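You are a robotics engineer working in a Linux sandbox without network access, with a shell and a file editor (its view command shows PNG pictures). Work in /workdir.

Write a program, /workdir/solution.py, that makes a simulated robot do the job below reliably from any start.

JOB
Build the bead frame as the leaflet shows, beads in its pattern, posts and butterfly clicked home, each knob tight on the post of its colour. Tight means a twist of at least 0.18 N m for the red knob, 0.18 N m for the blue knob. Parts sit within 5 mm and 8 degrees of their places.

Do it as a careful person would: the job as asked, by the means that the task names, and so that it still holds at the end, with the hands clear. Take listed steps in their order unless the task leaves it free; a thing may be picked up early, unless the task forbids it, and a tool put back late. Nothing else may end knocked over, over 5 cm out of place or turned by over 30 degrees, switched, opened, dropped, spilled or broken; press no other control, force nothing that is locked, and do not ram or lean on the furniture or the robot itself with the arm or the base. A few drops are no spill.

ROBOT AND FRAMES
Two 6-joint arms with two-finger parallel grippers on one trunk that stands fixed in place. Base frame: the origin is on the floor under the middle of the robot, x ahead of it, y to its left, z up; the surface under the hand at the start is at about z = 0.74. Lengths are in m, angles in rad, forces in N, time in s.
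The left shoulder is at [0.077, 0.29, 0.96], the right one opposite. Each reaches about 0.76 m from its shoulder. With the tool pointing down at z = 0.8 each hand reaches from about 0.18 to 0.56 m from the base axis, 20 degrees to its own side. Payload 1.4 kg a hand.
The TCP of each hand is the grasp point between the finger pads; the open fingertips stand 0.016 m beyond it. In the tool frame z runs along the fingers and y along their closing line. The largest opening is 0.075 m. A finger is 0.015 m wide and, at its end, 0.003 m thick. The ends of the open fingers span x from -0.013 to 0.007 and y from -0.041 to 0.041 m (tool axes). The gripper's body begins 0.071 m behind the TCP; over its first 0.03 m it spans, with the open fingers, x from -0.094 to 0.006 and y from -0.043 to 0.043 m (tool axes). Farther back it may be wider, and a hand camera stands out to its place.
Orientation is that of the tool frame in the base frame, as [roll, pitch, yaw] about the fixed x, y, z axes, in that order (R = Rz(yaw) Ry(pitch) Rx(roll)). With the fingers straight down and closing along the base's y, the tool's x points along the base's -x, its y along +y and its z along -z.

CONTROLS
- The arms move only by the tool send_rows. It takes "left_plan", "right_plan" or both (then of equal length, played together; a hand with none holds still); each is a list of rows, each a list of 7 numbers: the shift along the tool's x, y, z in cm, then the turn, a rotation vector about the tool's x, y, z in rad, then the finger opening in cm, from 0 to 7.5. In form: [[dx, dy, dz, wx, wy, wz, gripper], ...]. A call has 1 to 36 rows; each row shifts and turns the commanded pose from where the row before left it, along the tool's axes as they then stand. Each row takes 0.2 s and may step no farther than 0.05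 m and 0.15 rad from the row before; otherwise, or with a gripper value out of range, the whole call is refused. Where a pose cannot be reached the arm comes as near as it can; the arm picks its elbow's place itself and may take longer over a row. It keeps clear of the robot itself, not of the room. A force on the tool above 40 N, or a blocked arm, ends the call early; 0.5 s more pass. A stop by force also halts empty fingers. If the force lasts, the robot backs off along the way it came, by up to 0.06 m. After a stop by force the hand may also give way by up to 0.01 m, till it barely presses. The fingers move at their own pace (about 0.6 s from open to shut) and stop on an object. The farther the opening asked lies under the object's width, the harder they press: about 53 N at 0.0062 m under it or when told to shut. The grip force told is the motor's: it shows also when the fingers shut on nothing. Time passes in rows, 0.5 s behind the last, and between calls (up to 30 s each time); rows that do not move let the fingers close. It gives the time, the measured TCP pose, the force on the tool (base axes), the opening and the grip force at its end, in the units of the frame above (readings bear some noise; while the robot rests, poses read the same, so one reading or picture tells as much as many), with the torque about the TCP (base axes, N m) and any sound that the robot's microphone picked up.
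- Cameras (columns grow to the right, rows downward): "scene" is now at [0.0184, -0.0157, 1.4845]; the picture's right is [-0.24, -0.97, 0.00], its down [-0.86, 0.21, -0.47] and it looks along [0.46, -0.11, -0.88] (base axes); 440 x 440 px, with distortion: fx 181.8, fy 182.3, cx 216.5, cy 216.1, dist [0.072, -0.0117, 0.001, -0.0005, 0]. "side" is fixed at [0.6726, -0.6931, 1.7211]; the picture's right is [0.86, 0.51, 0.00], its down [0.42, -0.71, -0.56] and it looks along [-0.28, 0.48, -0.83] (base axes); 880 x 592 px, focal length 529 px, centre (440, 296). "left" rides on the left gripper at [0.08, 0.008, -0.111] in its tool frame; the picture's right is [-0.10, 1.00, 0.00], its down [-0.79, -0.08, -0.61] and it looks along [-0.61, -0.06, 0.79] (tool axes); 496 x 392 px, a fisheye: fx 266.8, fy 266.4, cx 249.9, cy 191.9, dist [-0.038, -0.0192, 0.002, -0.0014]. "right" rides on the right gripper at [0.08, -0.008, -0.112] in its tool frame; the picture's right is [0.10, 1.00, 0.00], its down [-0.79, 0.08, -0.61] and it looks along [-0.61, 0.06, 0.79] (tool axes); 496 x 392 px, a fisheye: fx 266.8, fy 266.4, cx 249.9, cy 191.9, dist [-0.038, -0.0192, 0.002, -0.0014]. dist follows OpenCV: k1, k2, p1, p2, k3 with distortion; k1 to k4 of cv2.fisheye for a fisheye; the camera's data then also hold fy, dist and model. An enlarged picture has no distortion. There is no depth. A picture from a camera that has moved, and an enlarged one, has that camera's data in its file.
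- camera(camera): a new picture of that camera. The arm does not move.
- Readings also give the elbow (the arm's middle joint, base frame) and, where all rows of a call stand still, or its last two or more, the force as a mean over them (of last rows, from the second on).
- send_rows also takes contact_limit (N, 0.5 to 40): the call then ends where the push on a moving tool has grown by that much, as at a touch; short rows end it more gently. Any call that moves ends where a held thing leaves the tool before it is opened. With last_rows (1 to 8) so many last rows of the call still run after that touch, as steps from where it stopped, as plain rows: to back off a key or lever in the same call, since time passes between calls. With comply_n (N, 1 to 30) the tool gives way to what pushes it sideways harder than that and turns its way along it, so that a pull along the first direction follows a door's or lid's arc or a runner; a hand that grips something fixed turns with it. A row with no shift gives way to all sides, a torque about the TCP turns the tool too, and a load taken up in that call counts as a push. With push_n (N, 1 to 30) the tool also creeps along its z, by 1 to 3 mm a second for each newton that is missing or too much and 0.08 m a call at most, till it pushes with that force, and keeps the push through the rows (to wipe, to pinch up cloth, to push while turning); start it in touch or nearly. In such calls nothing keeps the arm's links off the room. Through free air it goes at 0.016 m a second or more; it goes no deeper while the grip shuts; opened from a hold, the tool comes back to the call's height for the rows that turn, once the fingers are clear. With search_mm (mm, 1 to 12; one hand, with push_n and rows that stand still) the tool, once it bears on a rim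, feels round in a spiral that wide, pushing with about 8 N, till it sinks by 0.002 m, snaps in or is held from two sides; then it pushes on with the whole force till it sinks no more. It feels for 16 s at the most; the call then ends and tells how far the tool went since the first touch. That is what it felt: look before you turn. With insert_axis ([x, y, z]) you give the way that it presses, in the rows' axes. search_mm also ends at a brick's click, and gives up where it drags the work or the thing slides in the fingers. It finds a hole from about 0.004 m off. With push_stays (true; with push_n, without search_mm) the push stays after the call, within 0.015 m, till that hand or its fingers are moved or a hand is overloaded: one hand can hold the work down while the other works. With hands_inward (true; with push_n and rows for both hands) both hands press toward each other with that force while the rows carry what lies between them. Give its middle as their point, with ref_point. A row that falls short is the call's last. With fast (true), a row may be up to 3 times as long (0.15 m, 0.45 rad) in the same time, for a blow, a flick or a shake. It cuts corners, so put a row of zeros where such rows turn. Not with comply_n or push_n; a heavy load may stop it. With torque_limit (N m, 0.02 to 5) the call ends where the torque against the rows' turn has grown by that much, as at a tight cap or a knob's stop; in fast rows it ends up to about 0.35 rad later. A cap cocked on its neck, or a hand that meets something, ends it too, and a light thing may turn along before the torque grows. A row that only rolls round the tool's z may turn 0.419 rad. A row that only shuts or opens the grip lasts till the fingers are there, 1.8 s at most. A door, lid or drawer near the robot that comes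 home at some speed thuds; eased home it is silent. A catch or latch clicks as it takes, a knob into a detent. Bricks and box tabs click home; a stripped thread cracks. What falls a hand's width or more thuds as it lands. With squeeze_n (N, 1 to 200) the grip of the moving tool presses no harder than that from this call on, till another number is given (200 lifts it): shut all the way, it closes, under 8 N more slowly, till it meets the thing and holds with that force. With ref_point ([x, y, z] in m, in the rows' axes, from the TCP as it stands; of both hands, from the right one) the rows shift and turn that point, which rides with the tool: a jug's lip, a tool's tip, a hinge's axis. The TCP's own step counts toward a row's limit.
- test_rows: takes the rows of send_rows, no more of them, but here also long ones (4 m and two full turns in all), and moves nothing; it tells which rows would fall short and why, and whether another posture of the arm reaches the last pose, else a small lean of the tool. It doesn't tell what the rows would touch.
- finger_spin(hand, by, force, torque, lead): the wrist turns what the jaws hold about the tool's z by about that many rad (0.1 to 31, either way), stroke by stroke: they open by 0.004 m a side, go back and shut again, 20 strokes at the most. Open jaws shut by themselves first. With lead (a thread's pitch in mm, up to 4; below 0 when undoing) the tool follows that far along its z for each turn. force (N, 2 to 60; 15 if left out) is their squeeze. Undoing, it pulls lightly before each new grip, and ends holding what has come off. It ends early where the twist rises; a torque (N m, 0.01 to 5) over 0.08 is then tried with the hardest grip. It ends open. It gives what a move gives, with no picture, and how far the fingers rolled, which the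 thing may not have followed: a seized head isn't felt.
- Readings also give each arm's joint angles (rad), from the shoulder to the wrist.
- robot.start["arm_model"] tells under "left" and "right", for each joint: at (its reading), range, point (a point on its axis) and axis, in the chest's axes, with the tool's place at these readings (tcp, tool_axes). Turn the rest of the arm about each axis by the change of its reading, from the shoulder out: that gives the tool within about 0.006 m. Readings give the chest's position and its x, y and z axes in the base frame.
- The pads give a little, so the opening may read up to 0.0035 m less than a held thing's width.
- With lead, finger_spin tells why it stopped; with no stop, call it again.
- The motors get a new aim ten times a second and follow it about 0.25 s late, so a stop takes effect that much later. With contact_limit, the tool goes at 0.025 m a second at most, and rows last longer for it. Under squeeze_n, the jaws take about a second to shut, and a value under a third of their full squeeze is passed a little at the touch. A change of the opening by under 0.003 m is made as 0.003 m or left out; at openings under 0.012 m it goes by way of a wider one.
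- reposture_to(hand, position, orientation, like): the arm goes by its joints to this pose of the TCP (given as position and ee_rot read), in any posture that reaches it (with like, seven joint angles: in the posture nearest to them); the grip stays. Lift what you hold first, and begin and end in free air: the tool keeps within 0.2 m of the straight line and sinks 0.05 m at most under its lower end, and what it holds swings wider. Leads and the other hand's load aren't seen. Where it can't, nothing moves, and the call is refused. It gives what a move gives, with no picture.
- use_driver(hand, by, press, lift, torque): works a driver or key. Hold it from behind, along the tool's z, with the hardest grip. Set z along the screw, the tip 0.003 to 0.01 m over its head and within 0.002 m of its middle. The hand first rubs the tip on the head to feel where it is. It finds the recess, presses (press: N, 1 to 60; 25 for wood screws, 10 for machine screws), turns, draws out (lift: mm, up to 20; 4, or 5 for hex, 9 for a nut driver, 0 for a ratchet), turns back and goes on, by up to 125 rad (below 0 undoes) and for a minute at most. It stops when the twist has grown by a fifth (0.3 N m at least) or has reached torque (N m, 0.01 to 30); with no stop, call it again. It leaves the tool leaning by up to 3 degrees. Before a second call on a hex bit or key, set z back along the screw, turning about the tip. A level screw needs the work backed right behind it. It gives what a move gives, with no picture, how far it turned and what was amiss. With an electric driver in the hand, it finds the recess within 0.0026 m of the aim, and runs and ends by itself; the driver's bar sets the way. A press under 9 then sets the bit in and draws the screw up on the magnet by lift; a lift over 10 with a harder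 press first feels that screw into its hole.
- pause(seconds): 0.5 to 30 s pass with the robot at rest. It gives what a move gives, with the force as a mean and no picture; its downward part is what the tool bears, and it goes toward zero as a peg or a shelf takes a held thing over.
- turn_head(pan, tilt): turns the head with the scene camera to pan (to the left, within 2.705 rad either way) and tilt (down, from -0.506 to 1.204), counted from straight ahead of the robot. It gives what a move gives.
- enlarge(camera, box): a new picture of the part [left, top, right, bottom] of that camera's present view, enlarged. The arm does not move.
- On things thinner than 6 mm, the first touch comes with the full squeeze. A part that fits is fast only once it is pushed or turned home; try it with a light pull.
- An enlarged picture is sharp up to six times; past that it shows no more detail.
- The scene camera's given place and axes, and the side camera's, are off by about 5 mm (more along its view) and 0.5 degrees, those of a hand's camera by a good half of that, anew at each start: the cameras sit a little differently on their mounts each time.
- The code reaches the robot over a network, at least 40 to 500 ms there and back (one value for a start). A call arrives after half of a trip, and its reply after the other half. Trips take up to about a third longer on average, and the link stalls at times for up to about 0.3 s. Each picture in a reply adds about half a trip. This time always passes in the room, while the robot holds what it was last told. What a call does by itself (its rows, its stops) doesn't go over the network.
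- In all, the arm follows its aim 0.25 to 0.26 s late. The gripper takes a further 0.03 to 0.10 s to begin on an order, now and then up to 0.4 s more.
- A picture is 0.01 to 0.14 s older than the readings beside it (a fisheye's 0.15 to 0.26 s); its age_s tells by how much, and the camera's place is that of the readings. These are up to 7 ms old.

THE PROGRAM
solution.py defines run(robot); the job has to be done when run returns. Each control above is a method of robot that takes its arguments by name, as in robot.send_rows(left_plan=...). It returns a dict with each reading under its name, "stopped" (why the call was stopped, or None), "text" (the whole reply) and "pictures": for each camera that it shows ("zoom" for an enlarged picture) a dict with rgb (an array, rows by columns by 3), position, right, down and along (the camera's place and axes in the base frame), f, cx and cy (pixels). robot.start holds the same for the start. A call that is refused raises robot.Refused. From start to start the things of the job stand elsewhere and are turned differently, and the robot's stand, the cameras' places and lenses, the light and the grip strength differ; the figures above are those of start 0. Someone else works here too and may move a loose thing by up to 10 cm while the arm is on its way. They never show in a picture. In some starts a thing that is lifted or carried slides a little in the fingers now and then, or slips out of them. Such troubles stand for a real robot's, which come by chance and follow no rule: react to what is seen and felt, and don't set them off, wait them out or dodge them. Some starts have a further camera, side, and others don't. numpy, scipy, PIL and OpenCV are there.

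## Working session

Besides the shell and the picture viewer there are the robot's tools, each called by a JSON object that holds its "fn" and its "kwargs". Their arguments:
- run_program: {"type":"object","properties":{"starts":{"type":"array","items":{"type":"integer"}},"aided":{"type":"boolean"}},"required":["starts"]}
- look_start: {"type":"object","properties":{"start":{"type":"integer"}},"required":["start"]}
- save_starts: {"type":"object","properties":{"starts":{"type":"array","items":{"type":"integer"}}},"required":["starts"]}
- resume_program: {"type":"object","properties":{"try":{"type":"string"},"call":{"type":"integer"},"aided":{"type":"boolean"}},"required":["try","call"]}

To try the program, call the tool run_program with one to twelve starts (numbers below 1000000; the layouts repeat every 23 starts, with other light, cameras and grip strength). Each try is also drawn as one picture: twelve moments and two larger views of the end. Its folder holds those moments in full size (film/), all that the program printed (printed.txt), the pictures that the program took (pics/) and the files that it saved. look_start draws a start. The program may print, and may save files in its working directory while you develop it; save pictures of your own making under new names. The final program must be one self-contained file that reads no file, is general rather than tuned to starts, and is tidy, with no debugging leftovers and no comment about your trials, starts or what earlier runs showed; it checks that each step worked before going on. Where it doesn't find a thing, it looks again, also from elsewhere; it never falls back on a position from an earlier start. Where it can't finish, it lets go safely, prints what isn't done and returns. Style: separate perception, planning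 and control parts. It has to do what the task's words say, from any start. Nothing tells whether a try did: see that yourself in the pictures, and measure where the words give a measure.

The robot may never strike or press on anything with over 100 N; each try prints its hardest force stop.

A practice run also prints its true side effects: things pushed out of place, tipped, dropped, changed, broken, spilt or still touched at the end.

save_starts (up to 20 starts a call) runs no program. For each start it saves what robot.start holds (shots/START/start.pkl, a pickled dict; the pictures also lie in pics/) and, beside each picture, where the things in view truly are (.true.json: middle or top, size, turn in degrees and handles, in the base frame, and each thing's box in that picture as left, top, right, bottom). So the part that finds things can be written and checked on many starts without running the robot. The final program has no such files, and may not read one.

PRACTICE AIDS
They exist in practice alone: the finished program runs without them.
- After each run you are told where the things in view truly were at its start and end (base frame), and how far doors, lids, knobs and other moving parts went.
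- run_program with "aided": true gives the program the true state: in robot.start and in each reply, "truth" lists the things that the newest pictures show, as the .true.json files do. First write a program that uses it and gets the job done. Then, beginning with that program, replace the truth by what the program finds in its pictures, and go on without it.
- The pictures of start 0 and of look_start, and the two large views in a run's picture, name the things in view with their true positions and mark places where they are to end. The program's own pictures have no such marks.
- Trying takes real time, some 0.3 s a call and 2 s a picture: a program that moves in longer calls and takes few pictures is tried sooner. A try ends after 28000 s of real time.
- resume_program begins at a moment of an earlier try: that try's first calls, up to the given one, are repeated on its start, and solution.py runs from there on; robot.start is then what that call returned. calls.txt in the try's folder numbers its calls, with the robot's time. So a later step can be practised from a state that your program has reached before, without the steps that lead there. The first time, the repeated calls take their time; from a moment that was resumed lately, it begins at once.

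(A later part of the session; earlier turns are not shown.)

```bash
cd /workdir && cat src/g_control.py; cat dev/hooks.py; cat dev/replay.py; cat dev/ck.py
```

```text
# ======================================================================================
# Control: the arms and the cameras.
# ======================================================================================

class Trouble(Exception):
    """A step went wrong in a way that a new look may mend."""


def read_pose(reply, hand):
    return frame(reply[hand + "_position"], Rotation.from_euler("xyz", reply[hand + "_ee_rot"]).as_matrix())


class Arm:
    """One arm. Its methods take true poses; the commands are given in terms of the readings."""

    def __init__(self, robot, hand):
        self.robot, self.hand, self.load = robot, hand, None
        self.note(robot.start)
        self.model = ArmModel(hand, inverse(self.reading) @ given_pose(robot.start["pictures"][hand]))
        self.opening, self.snaps = WIDEST, 0
        self.start_afresh()

    def start_afresh(self):
        """Takes the command to be where the arm is, without trim for friction or bracing for a push."""
        self.command, self.trim, self.bracing = self.reading, np.zeros(6), np.eye(4)

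    def note(self, reply):
        self.reading, self.width = read_pose(reply, self.hand), reply[self.hand + "_width"]
        if self.load:
            self.load.thing.pose = self.pose @ self.load.pose

    @property
    def joints(self):
        return self.model.true_joints(solve_joints(self.hand, self.reading))

    @property
    def pose(self):
        return self.model.tool(self.joints)

    @property
    def parked(self):
        return np.abs(self.joints - PARKED).max() < 0.15

    @property
    def downward(self):
        """The direction in the readings that truly leads straight down."""
        high, low = self.model.reading(self.model.solve(np.array([self.pose, raised(self.pose, -0.005)])))
        return unit(low[:3, 3] - high[:3, 3])

    def at(self, thing):
        return np.linalg.norm(self.pose[:3, 3] - thing.centre) < 0.03

    def rows_through(self, commands):
        steps = [inverse(a) @ b for a, b in zip(commands, commands[1:])]
        return {self.hand + "_plan": [[float(v) for v in (*step[:3, 3] * 100, *rotation_vector(step[:3, :3]), self.opening * 100)]
                                      for step in steps]}

    def finish(self, reply, options):
        """Takes in a reply; where the robot went its own way, later rows start from where it is."""
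        self.note(reply)
        self.snaps += "snap" in reply["text"]
        if "push_n" in options:
            self.command = frame(self.downward * (self.command[2, 3] - self.reading[2, 3])) @ self.command
            self.trim[2] = 0
        if reply["stopped"] or "search_mm" in options or gap(self.reading, self.command)[0] > 0.04:
            self.start_afresh()
        if self.load and self.opening == 0 and self.width < self.load.width - 0.008:
            raise Trouble(f"the {self.load.thing.kind} has slipped out of the {self.hand} hand")

    def send(self, commands, **options):
        for first in range(0, len(commands), 36):
            part = [self.command, *commands[first:first + 36]]
            reply = self.robot.send_rows(**self.rows_through(part), **options)
            self.command = part[-1]
            self.finish(reply, options)
            if reply["stopped"]:
                break
        return reply

    def commands_along(self, route):
        """A command for each row of a move through postures, slowing down at each of them."""
        commands = []
        for a, b in zip(route, route[1:]):
            fine = np.linspace(0, 1, 40)
            tools = forward(self.hand, a + (b - a) * fine[:, None])[0]
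            turns = np.linalg.norm(rotation_vector(np.swapaxes(tools[:-1, :3, :3], 1, 2) @ tools[1:, :3, :3]), axis=1)
            rows = np.maximum(np.linalg.norm(np.diff(tools[:, :3, 3], axis=0), axis=1) / 0.04, turns / 0.125)
            rows = np.r_[0, np.cumsum(np.maximum(rows, np.abs(b - a).max() / 39 / 0.2))] + 1e-9 * fine
            count = int(rows[-1] + 2.2)
            speeds = np.minimum(1, np.minimum(np.arange(count), np.arange(count)[::-1]) * 0.5 + 0.4)
            shares = np.interp(np.cumsum(speeds) / speeds.sum() * rows[-1], rows, fine)
            commands += list(self.model.reading(a + (b - a) * shares[:, None]))
        return commands

    def follow(self, route):
        self.start_afresh()
        reply = self.send(self.commands_along(route))
        if reply["stopped"] or gap(self.pose, self.model.tool(route[-1]))[0] > 0.04:
            raise Trouble(f"the {self.hand} arm was held up on its way")

    def glide(self, *poses, step=0.014, swing=0.08, **options):
        """Moves in straight lines through the poses."""
        commands, last = [], self.command
        for pose in poses:
            joints = self.model.solve(pose)
            if self.model.slack(joints) < -0.12:
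                raise Trouble(f"a pose is out of the {self.hand} arm's reach")
            command = nudged(self.model.reading(joints), self.trim)
            distance, angle = gap(command, last)
            commands += list(between(last, command, int(max(distance / step, angle / swing)) + 1))
            last = command
        return self.send(commands, **options)

    def creep(self, *poses):
        """Moves through poses one call at a time, making up for friction and load from what the readings show."""
        for pose in poses:
            self.glide(pose)
            limit = np.repeat((0.03, 0.08), 3)
            miss = difference(pose, self.pose)
            self.trim = np.clip(self.trim + miss * np.where(np.abs(miss) > 0.1 * limit, 0.9, 0.6), -limit, limit)

    def relax(self):
        """Takes the load off whatever the hand bears on."""
        self.trim = np.zeros(6)
        self.glide(self.pose)

    def fingers(self, opening):
        self.opening = opening
        return self.send([self.command])

    def pushing(self, force):
        """The options for a push straight down with this force."""
        return {"push_n": force, "insert_axis": [float(v) for v in self.downward @ (self.command @ self.bracing)[:3, :3]]}

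    def press(self, force, search=None, rows=5):
        """Pushes straight down, feeling round for a hole if search (mm) is given."""
        return self.send([self.command] * rows, **self.pushing(force), **({"search_mm": search} if search else {}))

    def brace(self, force):
        """Winds each soft joint up by as much as it gives under this downward push, so that the push stays straight."""
        joints = solve_joints(self.hand, self.reading)
        wound = forward(self.hand, joints - force * joint_effects(self.hand, joints)[:, 2] / STIFFNESS)[0]
        before, self.bracing = self.bracing, inverse(self.reading) @ wound
        rows = self.rows_through([before, *between(before, self.bracing, 3 + int(gap(before, self.bracing)[0] / 0.015))])
        self.finish(self.robot.send_rows(**rows), {})


class Cameras:
    def __init__(self, robot, arms):
        self.robot, self.arms = robot, arms
        self.lenses = {name: robot.start["pictures"][name] for name in GREY_PATCH}
        self.gains = {name: white_balance(name, picture) for name, picture in self.lenses.items()}
        self.calibration = Calibration({hand: arm.model for hand, arm in arms.items()})
        self.head = given_pose(self.lenses["scene"])

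    def turn_head(self, pan, tilt):
        self.robot.turn_head(pan=pan, tilt=tilt)
        self.head = given_pose(self.robot.camera(camera="scene")["pictures"]["scene"])

    def pose(self, name):
        reading = self.head if name == "scene" else solve_joints(name, self.arms[name].reading)
        return self.calibration.camera_pose(name, reading)

    def blinds(self, name):
        """The robot's own bodies that may hide things from this camera."""
        if name in self.arms:
            return [(self.arms[name].pose, solid) for solid in gripper_solids(self.arms[name].width)]
        return [body for arm in self.arms.values() for body in arm_bodies(arm.model, arm.joints, arm.width)]

    def close_ups(self, name, bodies, others, most=4):
        """Sharp views that together show most of the visible outline of the bodies."""
        lens, arm, blinds = self.lenses[name], self.arms.get(name), self.blinds(name)
        points = outline(blank_view(self.pose(name), blinds), bodies, others + blinds)[0]
        pixels = lens_pixels(lens, apply(inverse(self.pose(name)), points))
        left = ((pixels > 5) & (pixels < np.array(lens["rgb"].shape[1::-1]) - 5)).all(1)
        tiles, views = np.abs(pixels[:, None] - pixels).max(2) < (75 if arm else 40), []
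        while len(views) < most and left.sum() > 8 and (tiles & left).sum(1).max() > 8:
            tile = tiles[np.argmax((tiles & left).sum(1))] & left
            views.append(self.look(name, points[tile], 0.006))
            left &= ~tile
        return views

    def look(self, name, points, pad=0.0):
        """An enlarged view of the points, with pad metres to spare around them."""
        lens, local = self.lenses[name], apply(inverse(self.pose(name)), points)
        size = np.array(lens["rgb"].shape[1::-1])
        pixels = np.clip(lens_pixels(lens, local), 0, size)
        half = np.ptp(pixels, axis=0).max() / 2 + pad * lens["f"] / np.linalg.norm(local, axis=1).mean()
        half = int(np.clip(half, size.max() / 12 + 1, size.min() / 2))
        middle = np.clip((pixels.min(0) + pixels.max(0)) / 2, half, size - half).astype(int)
        for _ in range(3):
            picture = self.robot.enlarge(camera=name, box=[int(v) for v in (*middle - half, *middle + half)])["pictures"]["zoom"]
            reading = given_pose(picture)
            if name == "scene":
                break
            arm = self.arms[name]
            before, arm.reading = arm.reading, reading @ inverse(arm.model.given_mount)
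            reading = solve_joints(name, arm.reading)
            if gap(before, arm.reading)[0] < 0.0005:
                break
        view = View(picture["rgb"] * self.gains[name], picture["f"], (picture["cx"] - 0.5, picture["cy"] - 0.5),
                    self.calibration.camera_pose(name, reading), self.blinds(name))
        view.reading = reading
        return view
# ---------------- dev hooks (not part of the final program) ----------------
import pickle, time, traceback, base64, zlib
from PIL import Image
np.set_printoptions(precision=4, suppress=True, linewidth=200)
LOGF = open('log.txt', 'w'); CALLS = [0, 0.0]; VIEWS = []
def log(*a):
    if a == ('',): return
    LOGF.write(f'[{CALLS[0]} {CALLS[1]:.0f}s] ' + ' '.join(str(x) for x in a) + '\n'); LOGF.flush()
def mm(d): return '(' + ' '.join(f'{v*1000:.1f}' for v in d[:3]) + ' | ' + ' '.join(f'{v/DEG:.1f}' for v in d[3:]) + ')'
class Spy:
    def __init__(s, r): s.__dict__['r'] = r
    def __getattr__(s, n):
        f = getattr(s.r, n)
        if n in ('start', 'Refused'): return f
        def g(**k):
            r = f(**k); CALLS[0] += 1; CALLS[1] = r.get('t', CALLS[1])
            if 'truth' in r: watch(r['truth'])
            extra = [l for l in r['text'].split('\n') if l and not l.startswith(('left', 'right', 't:', 'chest', 'head', 'stops so far'))]
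            opts = {a: b for a, b in k.items() if not a.endswith('_plan') and a != 'insert_axis'}
            if n not in ('enlarge', 'camera', 'turn_head') and (extra or r['stopped']):
                h = k.get('hand') or ('left' if 'left_plan' in k else 'right')
                log('  call', n, h, opts, 'F', r.get(h + '_ft_force'), 'w', r.get(h + '_width'), ' / '.join(extra)[:420])
            return r
        return g
_fit = fit_outline; QUIET = [False]
def overlay(view, solids, poses):
    im = np.ascontiguousarray(np.clip(view.rgb, 0, 255).astype(np.uint8))
    for pose, col in poses:
        for s in solids:
            if view.local(apply(pose, s.corners))[:, 2].min() > 0.01:
                cv2.polylines(im, [np.round(np.clip(view.silhouette(pose, s), -3000, 3000) * 8).astype(np.int32)], True, col, 1, cv2.LINE_AA, 3)
    return im
def kind_of(solids):
    return next((k for k, s in SHAPES.items() if solids[0] is s.solids[0]), '?')
def keep(view, tag, **k):
    VIEWS.append(dict(tag=tag, rgb=np.clip(view.raw, 0, 255).astype(np.uint8), focal=view.focal, middle=view.middle, pose=view.pose, **k))
    pickle.dump(VIEWS, open('views.pkl', 'wb'))
_vinit = View.__init__
def vinit(s, rgb, *a, **k): _vinit(s, rgb, *a, **k); s.raw = rgb
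View.__init__ = vinit
def traced(cls, *names):
    for n in names:
        def wrap(f, n=n):
            def g(s, *a, **k):
                log(n, *[getattr(x, 'kind', getattr(x, 'hand', '')) for x in a]); return f(s, *a, **k)
            return g
        setattr(cls, n, wrap(getattr(cls, n)))
def checkpoint(w, tag=''):
    class P(pickle.Pickler):
        def persistent_id(s, o):
            if isinstance(o, Spy): return 'robot'
            if isinstance(o, Shape): return next(k for k, v in SHAPES.items() if v is o)
            if isinstance(o, type) and o.__name__ in globals(): return 'class ' + o.__name__
    import io
    for l in w.cameras.lenses.values(): l['rgb'] = np.zeros(l['rgb'].shape[:2] + (0,), np.uint8)
    f = io.BytesIO(); P(f, 2).dump(w); open(f'ck{CALLS[0]:04d}.pkl', 'wb').write(f.getvalue()); log('CHECKPOINT', tag)
def restore(robot, blob, call):
    import io
    class U(pickle.Unpickler):
        def persistent_load(s, k): return robot if k == 'robot' else globals()[k[6:]] if k.startswith('class ') else SHAPES[k]
    CALLS[0] = call
    return U(io.BytesIO(zlib.decompress(base64.b64decode(blob)))).load()
def snap(w, name, points, pad, tag):
    v = w.cameras.look(name, points, pad); Image.fromarray(np.clip(v.raw, 0, 255).astype(np.uint8)).save(f's{CALLS[0]:04d}_{tag}.jpg', quality=90); return v
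_locate = locate
def locate(views, solids, pose, doubt, others=(), turns=(0,)):
    f = _locate(views, solids, pose, doubt, others, turns); k = kind_of(solids)
    log('  fit', k, len(views), mm(difference(f.pose, pose)), f'sup {f.support:.2f} mer {f.merit:.2f} n {f.seen:.0f}')
    pics(f'f{CALLS[0]:04d}_{k.replace(" ", "")}.jpg', [overlay(v, solids, [(pose, (255, 0, 255)), (f.pose, (0, 255, 255))]) for v in views])
    return f
def pics(name, ims):
    h = max(i.shape[0] for i in ims); Image.fromarray(np.hstack([np.pad(i, ((0, h - i.shape[0]), (0, 0), (0, 0))) for i in ims])).save(name, quality=85)
RESUME = None
TRACEF = open('trace.txt', 'w'); _finish = Arm.finish
def finish(s, reply, options):
    r = read_pose(reply, s.hand)
    TRACEF.write(f"[{CALLS[0]}] {s.hand} at {r[:3,3].round(4)} read-cmd {mm(difference(r, s.command))} trim {mm(s.trim)} F {reply[s.hand+'_ft_force']} M {reply[s.hand+'_moment']} w {reply[s.hand+'_width']} {'PUSH' if 'push_n' in options else ''} {'STOP' if reply['stopped'] else ''}\n"); TRACEF.flush()
    return _finish(s, reply, options)
Arm.finish = finish
_refine = Workshop.refine
def refine(s, name, solids, pose, others, doubt, start, otherwise=None, also=()):
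    views = s.cameras.close_ups(name, [(start, solid) for solid in solids], others); views = views and [*views, *also]
    f = views and fit_outline(views, solids, pose, doubt, others, 8.0, start); k = kind_of(solids)
    if f:
        log('  refine', k, len(views), mm(difference(f.pose, start)), f'sup {f.support:.2f} mer {f.merit:.2f} n {f.seen:.0f} z {f.pose[2,3]:.4f}')
        pics(f'r{CALLS[0]:04d}_{k.replace(" ", "")}.jpg', [overlay(v, solids, [(f.pose, (0, 255, 255))]) for v in views])
    return f.pose if f and f.support > 0.55 else otherwise
Workshop.refine = refine
def side_snap(w, points, tag, pad=0.0):
    if not hasattr(side_snap, 'p'): side_snap.p = w.robot.camera(camera='side')['pictures']['side']
    p = side_snap.p; v = View(p['rgb'], p['f'], (p['cx'], p['cy']), given_pose(p)); px = v.pixels(points)
    c = (px.min(0)+px.max(0))/2; h = max(np.ptp(px, axis=0).max()/2, 40)
    z = w.robot.enlarge(camera='side', box=[int(x) for x in (*c-h, *c+h)])['pictures']['zoom']
    Image.fromarray(z['rgb']).save(f's{CALLS[0]:04d}_{tag}.jpg', quality=92)
TRUTH = {}
def watch(things):
    for name in {t['name'] for t in things}:
        for t in (t for t in things if t['name'] == name):
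            c = np.array(t['centre']); known = TRUTH.setdefault(name, [])
            if not any(np.linalg.norm(c - k) < 0.004 for k in known):
                known.append(c)
                if CALLS[0] > 30: log('    truth', name, t['centre'], 'yaw', t.get('yaw'), 'tilt', t.get('tilt'))
_measure = Workshop.measure; LOOKS = []; _look = Cameras.look
def look(s, *a, **k):
    v = _look(s, *a, **k); v.call = CALLS[0]; LOOKS[:] = [v]; return v
Cameras.look = look
DUMP = open('fits.pkl', 'wb')
def plain(bodies): return [(p, (s.corners.astype(np.float32), s.colour)) for p, s in bodies]
_locate2 = locate
def locate(views, solids, pose, doubt, others=(), turns=(0,)):
    f = _locate2(views, solids, pose, doubt, others, turns)
    if hasattr(views[0], 'call'):
        corners = apply(pose, np.vstack([s.bounds for s in solids]))
        near = [b for b in others if any(v.near([b], corners, 60) for v in views)]
        pickle.dump(dict(kind=kind_of(solids), views=[(v.call, v.focal, v.middle, v.pose, plain(v.blinds)) for v in views], solids=None if kind_of(solids) != 'base' or len(solids) == 3 else plain([(0, s) for s in solids]),
                         pose=pose, doubt=doubt, others=plain(near), turns=turns, fit=f.pose, merit=f.merit, support=f.support), DUMP); DUMP.flush()
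    return f
_print = print
def print(*a): log('PRINT', *a); (_print(*a) if not str(a[0]).startswith('Trouble') else None)
_cal = Workshop.calibrate
def calibrate(s, count):
    _cal(s, count); log('  calibrated', len(s.cameras.calibration.sightings), *[(h, (m.errors[:6] / DEG).round(1).tolist(), (m.shift * 1000).round().tolist()) for h, m in s.models.items()])
    if count == 3: checkpoint(s, 'ready')
Workshop.calibrate = calibrate
_build = Job.build
def build(s, step):
    log('BUILD', s.done, step.kind); _build(s, step); s.done += 1; checkpoint(s, 'built %d' % s.done); s.done -= 1
Job.build = build
traced(Workshop, 'take', 'draw_nearer', 'put_down', 'recover', 'look_again', 'calibrate')
traced(Job, 'hover', 'set_up_base', 'empty_hand', 'press_home', 'reclaim')
traced(Workshop, 'make_sure', 'search')
_la = Workshop.look_again
def look_again(s):
    old = list(s.things); _la(s)
    log('  gone', [(t.kind, t.centre.round(3).tolist()) for t in old if t not in s.things], 'new', [(t.kind, t.centre.round(3).tolist(), round(lean(t.pose) / DEG), round(t.merit, 2)) for t in s.things if t not in old],
        'missing', [k for k, n in KIT.items() if sum(t.kind == k for t in s.things) < n], 'base', s.base.pose[:2, 3], round(heading(s.base.pose) / DEG, 1))
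    top = LAST_TOP[0]; im = np.ascontiguousarray(np.clip(top.rgb, 0, 255).astype(np.uint8))
    for b in bodies_of(s.things): cv2.polylines(im, [np.round(np.clip(top.silhouette(*b), -3000, 3000) * 8).astype(np.int32)], True, (0, 255, 255), 1, cv2.LINE_AA, 3)
    Image.fromarray(im).save(f't{CALLS[0]:04d}_top.jpg', quality=88)
Workshop.look_again = look_again
LAST_TOP = [None]; _top_view = top_view
def top_view(*a, **k): LAST_TOP[0] = _top_view(*a, **k); return LAST_TOP[0]
_take = Workshop.take
def take(s, plan):
    t = plan.thing.pose @ plan.grasp
    log('  plan', plan.hand, plan.thing.kind, plan.thing.centre.round(3), 'slant', round(np.arccos(-t[2, 2]) / DEG), 'cost', round(plan.cost, 1), 'to', plan.end[:3, 3].round(3)); return _take(s, plan)
Workshop.take = take
_run = run
def run(robot):
    t0 = time.time()
    try:
        if RESUME:
            job = restore(Spy(robot), *RESUME)
            job.__dict__.setdefault('site', job.base.pose)
            if 'patch' in globals(): patch(job)
            try:
                for step in job.steps[job.done:]:
                    job.persist(job.build, step); job.done += 1
            except Trouble as trouble: print('Giving up', trouble)
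            job.wind_up()
        else: _run(Spy(robot))
    except Exception:
        log(traceback.format_exc()); _print(traceback.format_exc()[-400:])
    log('real', round(time.time() - t0), 'cpu', round(time.process_time()))
"""replay.py RUNGLOB kinds...: re-runs stored locate() calls with the present code"""
from ck import *
def records(run):
    f=open(f'/workdir/runs/{run}/fits.pkl','rb')
    while True:
        try: yield pickle.load(f)
        except Exception: return
G={}
def views_of(run,r):
    out=[]
    for call,focal,middle,pose,blinds in r['views']:
        f=picfile(run,call);rgb=np.array(Image.open(f+'.png').convert('RGB'))
        name='scene' if rgb.shape[0]==440 else 'left' if json.load(open(f+'.json')).get('camera',None)=='left' else None
        if name is None:
            tool=blinds[0][0];name=min(('left','right'),key=lambda h:np.linalg.norm((inverse(tool)@pose)[1,3]-(.008 if h=='left' else -.008)))
        if (run,name) not in G: G[run,name]=white_balance(name,{'rgb':np.array(Image.open(f'/workdir/runs/{run}/pics/000_{name}.png').convert('RGB'))})
        out.append(View(rgb*G[run,name],focal,middle,pose,[(p,Solid(*s)) for p,s in blinds]))
    return out
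def solids_of(r):
    if r['solids']: return [Solid(*s) for _,s in r['solids']]
    return SHAPES[r['kind']].details
def again(run,r): return locate(views_of(run,r),solids_of(r),r['pose'],r['doubt'],[(p,Solid(*s)) for p,s in r['others']],r['turns'])
if __name__=='__main__':
    for d in sorted(glob.glob(f'/workdir/runs/{sys.argv[1]}*')):
        run=os.path.basename(d)
        for r in records(run):
            if any(k in r['kind'] for k in sys.argv[2:]):
                f=again(run,r);z=lambda p:apply(p,SHAPES[r['kind']].corners)[:,2].min()
                print(run[9:],r['views'][0][0],r['kind'],f"mer {r['merit']:.2f}->{f.merit:.2f} n {f.seen:.0f} z {z(r['fit']):.4f}->{z(f.pose):.4f}",mm(difference(f.pose,r['fit'])))
from off import *
import sol,io
class Spy: pass
def ck(f):
    class U(pickle.Unpickler):
        def persistent_load(s,k): return None if k=='robot' else getattr(sol,k[6:]) if k.startswith('class ') else SHAPES[k]
    w=U(open(f,'rb')).load()
    for m in w.models.values():
        if not hasattr(m,'shift'): m.set_errors(m.errors)
    return w
from PIL import Image
def pic(w,f,hand):
    p=json.load(open(f+'.json'));rgb=np.array(Image.open(f+'.png').convert('RGB'))
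    rd=given_pose(p);bl=[]
    if hand!='scene':
        a=w.arms[hand];a.reading=rd@inverse(a.model.given_mount);rd=solve_joints(hand,a.reading);bl=[(a.pose,s) for s in gripper_solids(a.width)]
        if a.load: a.load.thing.pose=a.pose@a.load.pose
    return View(rgb*w.cameras.gains[hand],p['f'],(p['cx']-.5,p['cy']-.5),w.cameras.calibration.camera_pose(hand,rd),bl)
def mm(d): return '(' + ' '.join(f'{v*1000:.1f}' for v in d[:3]) + ' | ' + ' '.join(f'{v/DEG:.1f}' for v in d[3:]) + ')'
def picfile(run,call):
    """the picture of this call number"""
    calls=[int(l.split()[0]) for l in open(f'/workdir/runs/{run}/calls.txt') if 'enlarge' in l]
    fs=sorted(glob.glob(f'/workdir/runs/{run}/pics/*_zoom.png'),key=lambda f:int(os.path.basename(f).split('_')[0]))
    return fs[calls[-len(fs):].index(call)][:-4]
def rawpic(run,call,name='scene'):
    """view of a call without calibration"""
    wb=white_balance(name,{'rgb':np.array(Image.open(f'/workdir/runs/{run}/pics/000_{name}.png').convert('RGB'))})
    f=picfile(run,call);p=json.load(open(f+'.json'))
    return View(np.array(Image.open(f+'.png').convert('RGB'))*wb,p['f'],(p['cx']-.5,p['cy']-.5),given_pose(p))
```

```bash
cd /workdir && ls runs | tail -14; awk '/BUILD 14 rail/{c++} c>=1' runs/047_start158/log.txt | cut -c1-190 | head -70
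```

```text
045_start145
046_start146
047_start152
047_start154
047_start156
047_start157
047_start158
047_start159
047_start160
047_start161
047_start167
047_start168
047_start169
047_start171
[812 1026s] BUILD 14 rail
[812 1026s] empty_hand
[812 1026s]   plan right rail [ 0.341 -0.4    0.755] slant 20 cost 0.6 to [0.332 0.001 0.911]
[812 1026s] take right
[815 1035s]   fit rail 1 (0.6 -1.4 2.2 | -0.2 0.0 -0.3) sup 0.96 mer 0.95 n 265
[817 1035s]   refine rail 2 (-0.0 0.1 -0.1 | -0.1 -0.0 -0.0) sup 0.96 mer 0.94 n 383 z 0.7423
[820 1038s]   fit rail 1 (0.0 -0.8 0.6 | -0.0 0.0 0.1) sup 0.94 mer 0.93 n 259
[824 1038s]   refine rail 4 (-0.1 0.5 -0.1 | -0.1 -0.0 -0.0) sup 0.96 mer 0.94 n 582 z 0.7414
[828 1044s]   gripping (-0.7 1.0 0.1 | -0.1 0.5 0.1)
[830 1047s] hover right rail
[832 1054s]   fit rail 1 (0.6 0.3 1.7 | 0.5 -0.0 -0.1) sup 0.83 mer 0.79 n 229
[832 1054s]   fit rail 1 (0.9 -1.4 4.1 | 1.4 0.1 -0.2) sup 0.86 mer 0.82 n 217
[832 1054s]   fit rail 1 (0.9 -2.4 4.4 | 1.6 0.0 -0.2) sup 0.92 mer 0.90 n 216
[835 1054s]   refine rail 3 (0.1 1.6 -0.8 | -0.1 -0.1 -0.0) sup 0.51 mer 0.46 n 353 z 0.9792
[836 1054s]   fit base 1 (-2.3 1.7 0.2 | 0.0 -0.0 0.2) sup 0.98 mer 0.98 n 252
[837 1054s]   fit rail 1 (-5.0 3.0 -0.1 | -0.1 -0.0 1.1) sup 0.99 mer 0.99 n 166
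[840 1059s]   refine base 1 (-0.1 -0.1 0.0 | -0.0 0.0 -0.0) sup 1.00 mer 1.00 n 266 z 0.7402
[841 1059s]   fit rail 1 (0.0 -0.6 0.0 | -0.1 -0.0 -0.0) sup 1.00 mer 1.00 n 153
[841 1059s]   miss (-0.6 -0.7 54.2 | -0.5 0.2 0.1)
[843 1061s]   refine base 1 (0.0 -0.0 0.0 | -0.0 -0.0 -0.0) sup 0.99 mer 0.99 n 267 z 0.7402
[844 1061s]   fit rail 1 (0.0 0.1 0.0 | -0.1 -0.0 -0.2) sup 0.98 mer 0.99 n 150
[844 1061s]   miss (0.3 1.3 48.8 | -0.1 0.0 0.0)
[846 1063s]   refine base 1 (0.1 0.0 0.0 | -0.0 -0.0 -0.0) sup 0.99 mer 0.99 n 267 z 0.7403
[847 1063s]   fit rail 1 (-0.1 0.3 0.0 | -0.1 -0.0 -0.0) sup 0.99 mer 0.99 n 152
[847 1063s]   miss (0.6 1.8 47.8 | 0.1 -0.1 -0.1)
[849 1064s]   refine base 1 (-0.0 -0.0 -0.0 | 0.0 0.0 0.0) sup 0.99 mer 0.99 n 267 z 0.7403
[850 1064s]   fit rail 1 (0.0 0.4 0.0 | -0.0 -0.0 -0.1) sup 0.99 mer 1.00 n 152
[850 1064s]   miss (0.7 2.0 46.9 | 0.4 -0.4 -0.1)
[852 1070s]   bear (0.9 1.5 44.4 | 0.0 0.0 0.0)
[853 1074s]   bear (0.7 1.7 44.3 | 0.0 0.0 0.0)
[854 1091s]   call send_rows right {'push_n': 8, 'search_mm': 4} F [-5.0, -3.7, 3.2] w 0.0398 the right tool went since the first touch: [0.0005, -0.0001, -0.0011]
[855 1095s]   bear (1.7 1.4 42.7 | 0.0 0.0 0.0)
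[855 1095s] LEARNED [ 0.4179 -3.9289  4.7949]
[860 1098s]   fit rail 1 (4.7 -2.4 1.1 | 0.4 0.2 -0.8) sup 0.93 mer 0.90 n 202
[863 1098s]   refine rail 3 (0.3 0.5 -0.4 | 0.0 -0.2 -0.1) sup 0.57 mer 0.53 n 335 z 0.9732
[864 1098s]   fit base 1 (0.1 0.1 0.3 | 0.0 -0.0 0.0) sup 0.99 mer 0.99 n 251
[865 1098s]   fit rail 1 (-4.2 1.2 -0.0 | -0.1 -0.0 0.9) sup 0.97 mer 0.98 n 155
[868 1103s]   refine base 1 (-0.1 -0.1 0.0 | -0.0 0.0 -0.0) sup 0.99 mer 0.99 n 267 z 0.7403
[869 1103s]   fit rail 1 (-0.7 0.1 -0.0 | -0.1 -0.0 0.2) sup 0.99 mer 0.99 n 157
[869 1103s]   miss (0.1 -1.3 53.0 | -0.5 -0.2 0.2)
[871 1105s]   refine base 1 (0.0 0.0 -0.0 | -0.0 0.0 0.0) sup 0.98 mer 0.98 n 267 z 0.7403
[872 1105s]   fit rail 1 (-1.5 -1.5 -0.1 | -0.1 -0.0 -0.1) sup 0.98 mer 0.98 n 156
[872 1105s]   miss (-1.2 -1.8 50.9 | -0.4 -0.2 0.2)
[874 1107s]   refine base 1 (-0.0 -0.0 0.0 | 0.0 0.0 -0.0) sup 0.99 mer 0.99 n 267 z 0.7403
[875 1107s]   fit rail 1 (1.3 2.1 0.0 | -0.1 -0.0 0.2) sup 0.99 mer 0.99 n 156
[875 1107s]   miss (0.8 0.7 48.7 | -0.1 -0.3 0.2)
[877 1109s]   refine base 1 (0.0 -0.0 -0.0 | -0.0 -0.0 0.0) sup 0.99 mer 0.99 n 267 z 0.7403
[878 1109s]   fit rail 1 (-0.3 -0.3 0.0 | -0.1 -0.0 -0.0) sup 1.00 mer 1.00 n 153
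[878 1109s]   miss (0.3 0.4 46.4 | -0.1 -0.3 0.2)
[880 1114s]   bear (0.2 2.9 37.7 | 0.0 0.0 0.0)
[881 1118s]   bear (-0.6 2.8 32.6 | 0.0 0.0 0.0)
[882 1122s]   bear (-0.9 2.6 30.8 | 0.0 0.0 0.0)
[883 1126s]   bear (-1.1 2.0 27.9 | 0.0 0.0 0.0)
[884 1130s]   bear (-0.9 2.0 27.6 | 0.0 0.0 0.0)
[885 1133s]   bear (-1.2 2.1 26.5 | 0.0 0.0 0.0)
[886 1136s]   bear (-1.0 2.1 26.5 | 0.0 0.0 0.0)
[886 1136s] LEARNED [-0.4636  6.9861 -7.101 ]
[890 1140s]   fit rail 1 (4.6 2.6 -3.4 | 5.7 -0.0 -0.9) sup 0.97 mer 0.96 n 183
[893 1140s]   refine rail 3 (0.2 -1.6 0.5 | 0.3 0.2 -0.1) sup 0.96 mer 0.94 n 309 z 0.9548
[894 1140s]   fit base 1 (0.3 -7.1 5.6 | -0.3 0.1 1.1) sup 0.85 mer 0.77 n 246
[895 1140s]   fit rail 1 (-2.6 0.7 -0.0 | -0.0 -0.0 0.3) sup 0.97 mer 0.98 n 155
[898 1145s]   refine base 1 (7.4 -13.9 -3.5 | 0.1 -0.1 2.7) sup 0.56 mer 0.49 n 235 z 0.7421
[899 1145s]   fit rail 1 (-1.2 0.7 0.1 | 0.1 -0.0 -0.8) sup 0.94 mer 0.95 n 143
[899 1145s]   miss (-7.8 16.2 54.8 | -0.2 0.3 -3.6)
[901 1147s]   refine base 1 (4.9 -8.2 0.2 | 0.0 0.1 1.6) sup 0.67 mer 0.59 n 258 z 0.7422
[902 1147s]   fit rail 1 (-1.3 1.4 0.1 | 0.1 0.0 -1.5) sup 0.94 mer 0.94 n 147
[902 1147s]   miss (-7.9 10.7 49.6 | 0.1 0.1 -3.1)
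[904 1148s]   refine base 1 (5.8 -4.3 3.9 | -0.7 -0.0 2.2) sup 0.91 mer 0.84 n 257 z 0.7461
[905 1148s]   fit rail 1 (0.3 1.0 0.1 | 0.1 0.0 -1.2) sup 0.94 mer 0.94 n 144
[905 1148s]   miss (-4.8 4.1 45.0 | 0.7 -0.1 -3.5)
```

```bash
cd /workdir && for s in 152 154 156 157 159 160 161 167 168; do echo "== $s"; awk '/BUILD 14 rail/{c=1} /BUILD 15/{c=0} c' runs/047_start$s/log.txt | awk '/hover/{h=1} h' | grep "rail\|miss\|bear\|LEARN" | cut -c1-130 | head -24; done
```

```text
== 152
[938 1146s] hover right rail
[941 1154s]   fit rail 1 (-0.2 0.4 0.0 | -0.2 -0.0 0.1) sup 0.88 mer 0.86 n 230
[944 1154s]   refine rail 3 (0.1 -0.8 0.1 | 0.0 0.0 0.0) sup 0.96 mer 0.96 n 355 z 0.9748
[946 1154s]   fit rail 1 (-0.4 1.3 0.1 | -0.0 -0.0 -0.0) sup 1.00 mer 1.00 n 147
[950 1158s]   fit rail 1 (-1.4 0.6 0.0 | -0.0 -0.0 0.2) sup 1.00 mer 1.00 n 148
[950 1158s]   miss (-1.8 -0.3 52.3 | -0.1 -0.3 0.4)
[953 1160s]   fit rail 1 (0.7 0.9 0.1 | -0.0 -0.0 0.0) sup 0.99 mer 1.00 n 146
[953 1160s]   miss (0.5 1.2 51.0 | 0.1 -0.3 0.0)
[956 1161s]   fit rail 1 (-1.5 -0.2 0.0 | -0.0 -0.0 0.1) sup 0.99 mer 0.99 n 149
[956 1161s]   miss (-1.2 -1.1 48.1 | -0.2 -0.0 0.0)
[959 1163s]   fit rail 1 (0.4 0.2 0.1 | 0.0 -0.0 0.0) sup 1.00 mer 1.00 n 145
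[959 1163s]   miss (0.2 -0.3 47.7 | -0.2 -0.2 -0.1)
[960 1167s]   bear (0.0 0.0 14.7 | 0.0 0.0 0.0)
[961 1170s]   bear (0.0 -0.3 0.8 | 0.0 0.0 0.0)
[962 1171s]   bear (0.1 -0.4 0.9 | 0.0 0.0 0.0)
[970 1174s]   fit rail 1 (-0.1 -0.3 0.5 | 0.0 0.0 -0.0) sup 0.99 mer 0.97 n 216
[974 1174s]   refine rail 4 (0.0 -0.2 -0.2 | -0.1 -0.1 0.0) sup 0.97 mer 0.96 n 523 z 0.9133
[974 1174s] RESULT rail (-0.1 -0.5 0.3 | 0.0 0.0 0.0)
== 154
[871 1161s] hover right rail
[874 1168s]   fit rail 1 (0.8 0.5 0.1 | -0.3 -0.0 0.2) sup 0.93 mer 0.91 n 240
[877 1168s]   refine rail 3 (-0.1 -0.9 0.2 | 0.0 0.0 0.0) sup 0.97 mer 0.96 n 366 z 0.9745
[879 1168s]   fit rail 1 (-0.6 0.1 0.1 | 0.0 -0.0 -0.0) sup 0.99 mer 0.99 n 149
[883 1173s]   fit rail 1 (0.4 -0.2 0.0 | -0.0 -0.0 0.1) sup 1.00 mer 1.00 n 144
[883 1173s]   miss (-0.8 -0.9 52.7 | -0.2 0.0 0.2)
[886 1175s]   fit rail 1 (-0.4 0.1 0.0 | -0.0 -0.0 -0.0) sup 1.00 mer 1.00 n 145
[886 1175s]   miss (-0.6 -0.6 49.6 | -0.2 0.0 0.2)
[889 1177s]   fit rail 1 (-0.9 0.4 0.0 | -0.0 -0.0 0.1) sup 0.97 mer 0.98 n 145
[889 1177s]   miss (-0.8 -0.7 48.5 | -0.2 -0.0 0.2)
[892 1179s]   fit rail 1 (0.6 0.4 0.1 | -0.0 -0.0 -0.1) sup 0.99 mer 0.99 n 144
[892 1179s]   miss (0.2 0.4 48.4 | -0.2 -0.1 -0.2)
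[894 1185s]   bear (-0.3 -0.5 7.4 | 0.0 0.0 0.0)
[895 1187s]   bear (0.1 -0.5 1.2 | 0.0 0.0 0.0)
[896 1188s]   bear (-0.1 -0.4 0.9 | 0.0 0.0 0.0)
[904 1191s]   fit rail 1 (-0.1 -0.0 0.2 | 0.2 0.0 -0.0) sup 0.99 mer 0.97 n 218
[906 1191s]   refine rail 2 (0.0 -0.0 -0.1 | -0.1 -0.1 0.0) sup 0.98 mer 0.97 n 333 z 0.9132
[906 1191s] RESULT rail (-0.1 -0.1 0.1 | 0.0 0.0 0.0)
== 156
[924 1166s] hover right rail
[927 1173s]   fit rail 1 (1.3 -0.4 0.5 | -0.1 0.1 -0.0) sup 0.98 mer 0.97 n 182
[930 1173s]   refine rail 3 (0.2 -1.6 0.8 | 0.2 0.1 -0.1) sup 0.99 mer 0.99 n 315 z 0.9782
[932 1173s]   fit rail 1 (-2.1 2.1 0.0 | -0.0 -0.0 0.3) sup 0.99 mer 0.99 n 140
[937 1178s]   fit rail 1 (0.6 -0.1 0.0 | -0.0 -0.0 0.0) sup 0.98 mer 0.99 n 133
[937 1178s]   miss (-0.5 -1.0 54.9 | 0.0 0.1 0.3)
[941 1180s]   fit rail 1 (-0.7 -0.3 0.0 | -0.0 -0.0 0.0) sup 0.99 mer 0.99 n 136
[941 1180s]   miss (-0.6 -0.9 47.6 | -0.1 0.0 0.1)
[945 1183s]   fit rail 1 (0.1 0.5 0.0 | -0.0 -0.0 -0.0) sup 0.99 mer 0.99 n 137
[945 1183s]   miss (-0.1 -0.3 47.4 | -0.2 -0.0 -0.0)
[946 1188s]   bear (-0.8 -0.5 29.4 | 0.0 0.0 0.0)
[947 1192s]   bear (-0.9 -1.0 2.7 | 0.0 0.0 0.0)
[948 1193s]   bear (-0.9 -0.8 2.1 | 0.0 0.0 0.0)
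[956 1196s]   fit rail 1 (-0.0 0.7 -0.3 | -0.0 0.0 -0.0) sup 1.00 mer 0.99 n 214
[960 1196s]   refine rail 4 (0.1 -0.3 -0.1 | -0.0 -0.1 -0.0) sup 1.00 mer 0.99 n 536 z 0.9138
[960 1196s] RESULT rail (0.0 0.4 -0.4 | 0.0 0.0 0.0)
== 157
[908 1107s] hover right rail
[911 1114s]   fit rail 1 (-0.5 1.4 0.3 | 0.2 0.0 0.0) sup 0.99 mer 0.99 n 188
[914 1114s]   refine rail 3 (-0.0 -1.6 0.3 | 0.1 0.0 0.0) sup 0.97 mer 0.97 n 318 z 0.9762
[916 1114s]   fit rail 1 (-0.5 3.7 0.1 | -0.0 -0.0 0.6) sup 0.99 mer 0.99 n 142
[921 1119s]   fit rail 1 (-0.4 1.6 0.1 | -0.0 -0.0 -0.0) sup 1.00 mer 1.00 n 140
[921 1119s]   miss (-0.8 0.3 53.6 | -0.3 -0.1 0.1)
[925 1121s]   fit rail 1 (-0.2 -0.2 0.1 | -0.0 -0.0 -0.0) sup 0.99 mer 0.99 n 141
[925 1121s]   miss (-0.0 -0.5 51.0 | -0.2 0.1 -0.1)
[929 1123s]   fit rail 1 (-0.2 -0.4 0.0 | -0.0 -0.0 0.1) sup 0.99 mer 0.99 n 142
[929 1123s]   miss (-0.0 -0.4 48.4 | -0.1 -0.0 -0.1)
[930 1128s]   bear (-0.2 -0.2 11.1 | 0.0 0.0 0.0)
[931 1130s]   bear (-0.9 0.5 1.1 | 0.0 0.0 0.0)
[932 1132s]   bear (-0.9 0.4 1.0 | 0.0 0.0 0.0)
[939 1135s]   fit rail 1 (-0.0 0.1 0.3 | 0.1 0.0 -0.0) sup 1.00 mer 1.00 n 216
[942 1135s]   refine rail 3 (0.1 -0.7 0.2 | -0.0 -0.1 -0.0) sup 0.99 mer 0.99 n 429 z 0.9133
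[942 1135s] RESULT rail (0.0 -0.7 0.4 | 0.0 0.0 0.0)
== 159
[895 1248s] hover right rail
[897 1255s]   fit rail 1 (0.8 -0.6 0.3 | 0.0 0.1 -0.3) sup 0.85 mer 0.83 n 234
[897 1255s]   fit rail 1 (0.8 -0.8 0.5 | 0.1 0.1 -0.3) sup 0.85 mer 0.83 n 234
[897 1255s]   fit rail 1 (1.1 -4.0 3.3 | 1.2 0.1 -0.4) sup 0.84 mer 0.83 n 236
[897 1255s]   fit rail 1 (1.2 -4.7 3.4 | 1.3 0.0 -0.4) sup 0.85 mer 0.83 n 237
[900 1255s]   refine rail 3 (-0.0 0.5 -0.8 | -0.3 -0.0 0.1) sup 0.98 mer 0.98 n 365 z 0.9737
[902 1255s]   fit rail 1 (-0.5 3.0 0.1 | 0.0 -0.0 -0.1) sup 1.00 mer 1.00 n 154
[906 1261s]   fit rail 1 (-0.6 -0.5 0.1 | -0.0 -0.0 0.1) sup 0.99 mer 0.99 n 150
[906 1261s]   miss (-0.5 -1.5 53.4 | -0.2 -0.1 -0.0)
[909 1264s]   fit rail 1 (0.4 0.3 0.1 | 0.0 0.0 -0.1) sup 0.99 mer 0.98 n 150
[909 1264s]   miss (0.7 -0.3 51.5 | -0.1 -0.3 -0.1)
[912 1266s]   fit rail 1 (-1.0 -0.6 0.0 | -0.0 -0.0 0.1) sup 1.00 mer 1.00 n 152
[912 1266s]   miss (-1.2 -0.8 48.2 | -0.1 0.0 0.2)
[915 1268s]   fit rail 1 (0.7 1.0 0.1 | 0.0 0.0 0.1) sup 0.99 mer 0.99 n 150
[915 1268s]   miss (0.2 0.9 47.6 | 0.1 0.0 0.1)
[917 1274s]   bear (0.5 -0.7 11.3 | 0.0 0.0 0.0)
[918 1276s]   bear (0.5 -0.2 0.9 | 0.0 0.0 0.0)
[919 1278s]   bear (0.5 0.1 0.7 | 0.0 0.0 0.0)
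[926 1282s]   fit rail 1 (-0.1 0.5 -0.2 | -0.0 0.0 -0.0) sup 1.00 mer 0.99 n 218
[929 1282s]   refine rail 3 (0.1 -0.0 -0.3 | -0.1 -0.0 -0.0) sup 0.97 mer 0.94 n 341 z 0.9132
[929 1282s] RESULT rail (-0.0 0.5 -0.5 | 0.0 0.0 0.0)
== 160
[866 1332s] hover right rail
[868 1340s]   fit rail 1 (0.2 0.7 -5.8 | -0.2 0.0 0.1) sup 0.94 mer 0.93 n 239
[871 1340s]   refine rail 3 (0.0 -0.5 0.1 | -0.0 0.0 -0.0) sup 0.99 mer 0.99 n 366 z 0.9709
[873 1340s]   fit rail 1 (0.2 0.7 0.1 | 0.0 -0.0 -0.2) sup 0.99 mer 0.99 n 155
[878 1347s]   fit rail 1 (-1.5 0.7 0.0 | -0.0 -0.0 0.2) sup 0.99 mer 0.99 n 150
[878 1347s]   miss (-2.5 -1.3 53.9 | -0.3 0.2 0.1)
[882 1351s]   fit rail 1 (-0.3 1.0 0.1 | 0.0 0.0 0.0) sup 0.99 mer 0.99 n 153
[882 1351s]   miss (-0.9 0.4 50.4 | -0.3 0.1 0.0)
[886 1354s]   fit rail 1 (-0.3 -0.1 0.1 | 0.0 0.0 0.1) sup 1.00 mer 1.00 n 151
[886 1354s]   miss (0.3 0.4 49.0 | -0.2 0.1 0.0)
[887 1361s]   bear (-0.5 -0.4 10.8 | 0.0 0.0 0.0)
[888 1363s]   bear (-0.6 0.2 -0.0 | 0.0 0.0 0.0)
[889 1365s]   bear (-1.0 0.4 0.0 | 0.0 0.0 0.0)
[897 1368s]   fit rail 1 (-0.1 -0.1 0.2 | 0.1 0.0 -0.0) sup 1.00 mer 0.99 n 219
[901 1368s]   refine rail 4 (0.0 -0.2 -0.1 | -0.0 -0.0 -0.0) sup 0.99 mer 0.98 n 523 z 0.9130
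[901 1368s] RESULT rail (-0.0 -0.3 0.1 | 0.0 0.0 0.0)
== 161
[822 906s] hover right rail
[824 912s]   fit rail 1 (0.5 1.0 0.2 | 0.2 0.1 0.0) sup 0.99 mer 0.99 n 180
[827 912s]   refine rail 3 (0.0 -1.1 0.2 | 0.0 0.3 -0.0) sup 0.98 mer 0.98 n 310 z 0.9777
[829 912s]   fit rail 1 (-1.3 1.6 0.0 | -0.0 -0.0 0.2) sup 0.97 mer 0.97 n 140
[834 915s]   fit rail 1 (0.5 -0.7 0.1 | -0.0 -0.0 -0.2) sup 0.98 mer 0.99 n 129
[834 915s]   miss (1.2 -0.1 53.6 | -0.2 -0.3 -0.2)
[838 916s]   fit rail 1 (-0.0 0.1 0.1 | -0.0 -0.0 0.1) sup 0.99 mer 0.99 n 130
[838 916s]   miss (0.3 -0.2 49.2 | -0.2 -0.1 0.0)
[839 921s]   bear (-0.3 0.8 16.3 | 0.0 0.0 0.0)
[840 923s]   bear (0.1 -0.1 0.7 | 0.0 0.0 0.0)
[841 925s]   bear (0.2 -0.2 0.8 | 0.0 0.0 0.0)
[848 927s]   fit rail 1 (0.0 0.2 0.1 | 0.1 0.0 -0.0) sup 0.99 mer 0.96 n 216
[852 927s]   refine rail 4 (0.1 -0.4 -0.0 | -0.0 -0.0 -0.0) sup 0.99 mer 0.96 n 539 z 0.9134
[852 927s] RESULT rail (0.1 -0.2 0.1 | 0.0 0.0 0.0)
== 167
[878 1084s] hover right rail
[881 1090s]   fit rail 1 (0.0 -0.1 -0.2 | -0.2 -0.0 -0.0) sup 0.92 mer 0.91 n 231
[884 1090s]   refine rail 3 (0.1 -1.0 0.1 | -0.0 0.1 -0.0) sup 0.97 mer 0.95 n 357 z 0.9737
[886 1090s]   fit rail 1 (-0.7 1.0 0.1 | 0.0 0.0 0.1) sup 0.95 mer 0.95 n 144
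[891 1096s]   fit rail 1 (-1.2 0.5 0.1 | 0.0 0.0 0.1) sup 0.99 mer 0.99 n 148
[891 1096s]   miss (-1.9 -0.3 53.4 | -0.0 -0.1 0.2)
[895 1098s]   fit rail 1 (-0.2 0.1 0.1 | 0.0 0.0 0.0) sup 0.99 mer 0.99 n 147
[895 1098s]   miss (0.0 -0.5 51.8 | -0.0 -0.2 0.2)
[899 1100s]   fit rail 1 (0.1 -0.2 0.1 | -0.0 0.0 0.1) sup 0.98 mer 0.99 n 147
[899 1100s]   miss (0.4 -0.1 48.7 | -0.1 -0.1 0.2)
[903 1102s]   fit rail 1 (-0.2 -0.1 0.1 | 0.0 0.0 -0.1) sup 0.99 mer 0.99 n 145
[903 1102s]   miss (0.4 -0.1 46.5 | -0.2 0.0 0.2)
[905 1109s]   bear (-0.8 -0.2 9.6 | 0.0 0.0 0.0)
[906 1110s]   bear (-0.9 -0.1 1.9 | 0.0 0.0 0.0)
[907 1112s]   bear (-0.6 -0.5 0.8 | 0.0 0.0 0.0)
[908 1114s]   bear (-0.5 -0.5 0.9 | 0.0 0.0 0.0)
[914 1116s]   fit rail 1 (-0.1 0.6 -0.2 | 0.1 0.0 0.0) sup 0.99 mer 0.98 n 218
[916 1116s]   refine rail 2 (0.1 -0.3 -0.1 | -0.1 -0.1 -0.0) sup 0.99 mer 0.99 n 239 z 0.9135
[916 1116s] RESULT rail (-0.1 0.3 -0.3 | 0.0 0.0 0.0)
== 168
[917 1118s] hover right rail
[919 1123s]   fit rail 1 (0.1 -0.1 1.2 | 0.1 0.0 -0.1) sup 0.97 mer 0.97 n 155
[922 1123s]   refine rail 3 (-0.2 -0.1 -0.3 | -0.1 -0.0 -0.1) sup 0.93 mer 0.93 n 403 z 0.9797
[924 1123s]   fit rail 1 (-0.8 -0.5 -0.3 | 0.1 -0.0 0.0) sup 0.98 mer 0.98 n 174
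[929 1127s]   fit rail 1 (0.5 -1.4 -0.0 | 0.0 0.0 -0.1) sup 0.99 mer 0.99 n 179
[929 1127s]   miss (0.1 -2.6 52.1 | -0.3 0.4 -0.3)
[933 1128s]   fit rail 1 (0.1 1.2 -0.0 | -0.0 0.0 0.2) sup 0.94 mer 0.95 n 180
[933 1128s]   miss (-0.6 1.3 49.9 | 0.0 0.2 -0.1)
[937 1130s]   fit rail 1 (0.1 0.4 0.0 | -0.0 0.0 0.1) sup 0.98 mer 0.98 n 177
[937 1130s]   miss (-0.4 0.8 48.1 | -0.0 0.2 -0.2)
[941 1132s]   fit rail 1 (-0.1 -0.1 -0.1 | 0.0 0.0 -0.1) sup 0.97 mer 0.97 n 179
[941 1132s]   miss (0.6 -0.0 47.0 | -0.2 -0.4 -0.2)
[943 1138s]   bear (-0.4 0.5 14.3 | 0.0 0.0 0.0)
[944 1140s]   bear (0.0 1.1 0.9 | 0.0 0.0 0.0)
[945 1141s]   bear (-0.0 1.2 1.1 | 0.0 0.0 0.0)
[953 1145s]   fit rail 1 (0.2 0.2 0.9 | 0.0 0.0 0.1) sup 0.98 mer 0.98 n 196
[955 1145s]   refine rail 2 (-0.0 0.4 0.3 | -0.0 -0.1 -0.0) sup 0.96 mer 0.96 n 437 z 0.9141
[955 1145s] RESULT rail (0.2 0.6 1.2 | 0.0 0.0 0.0)
```

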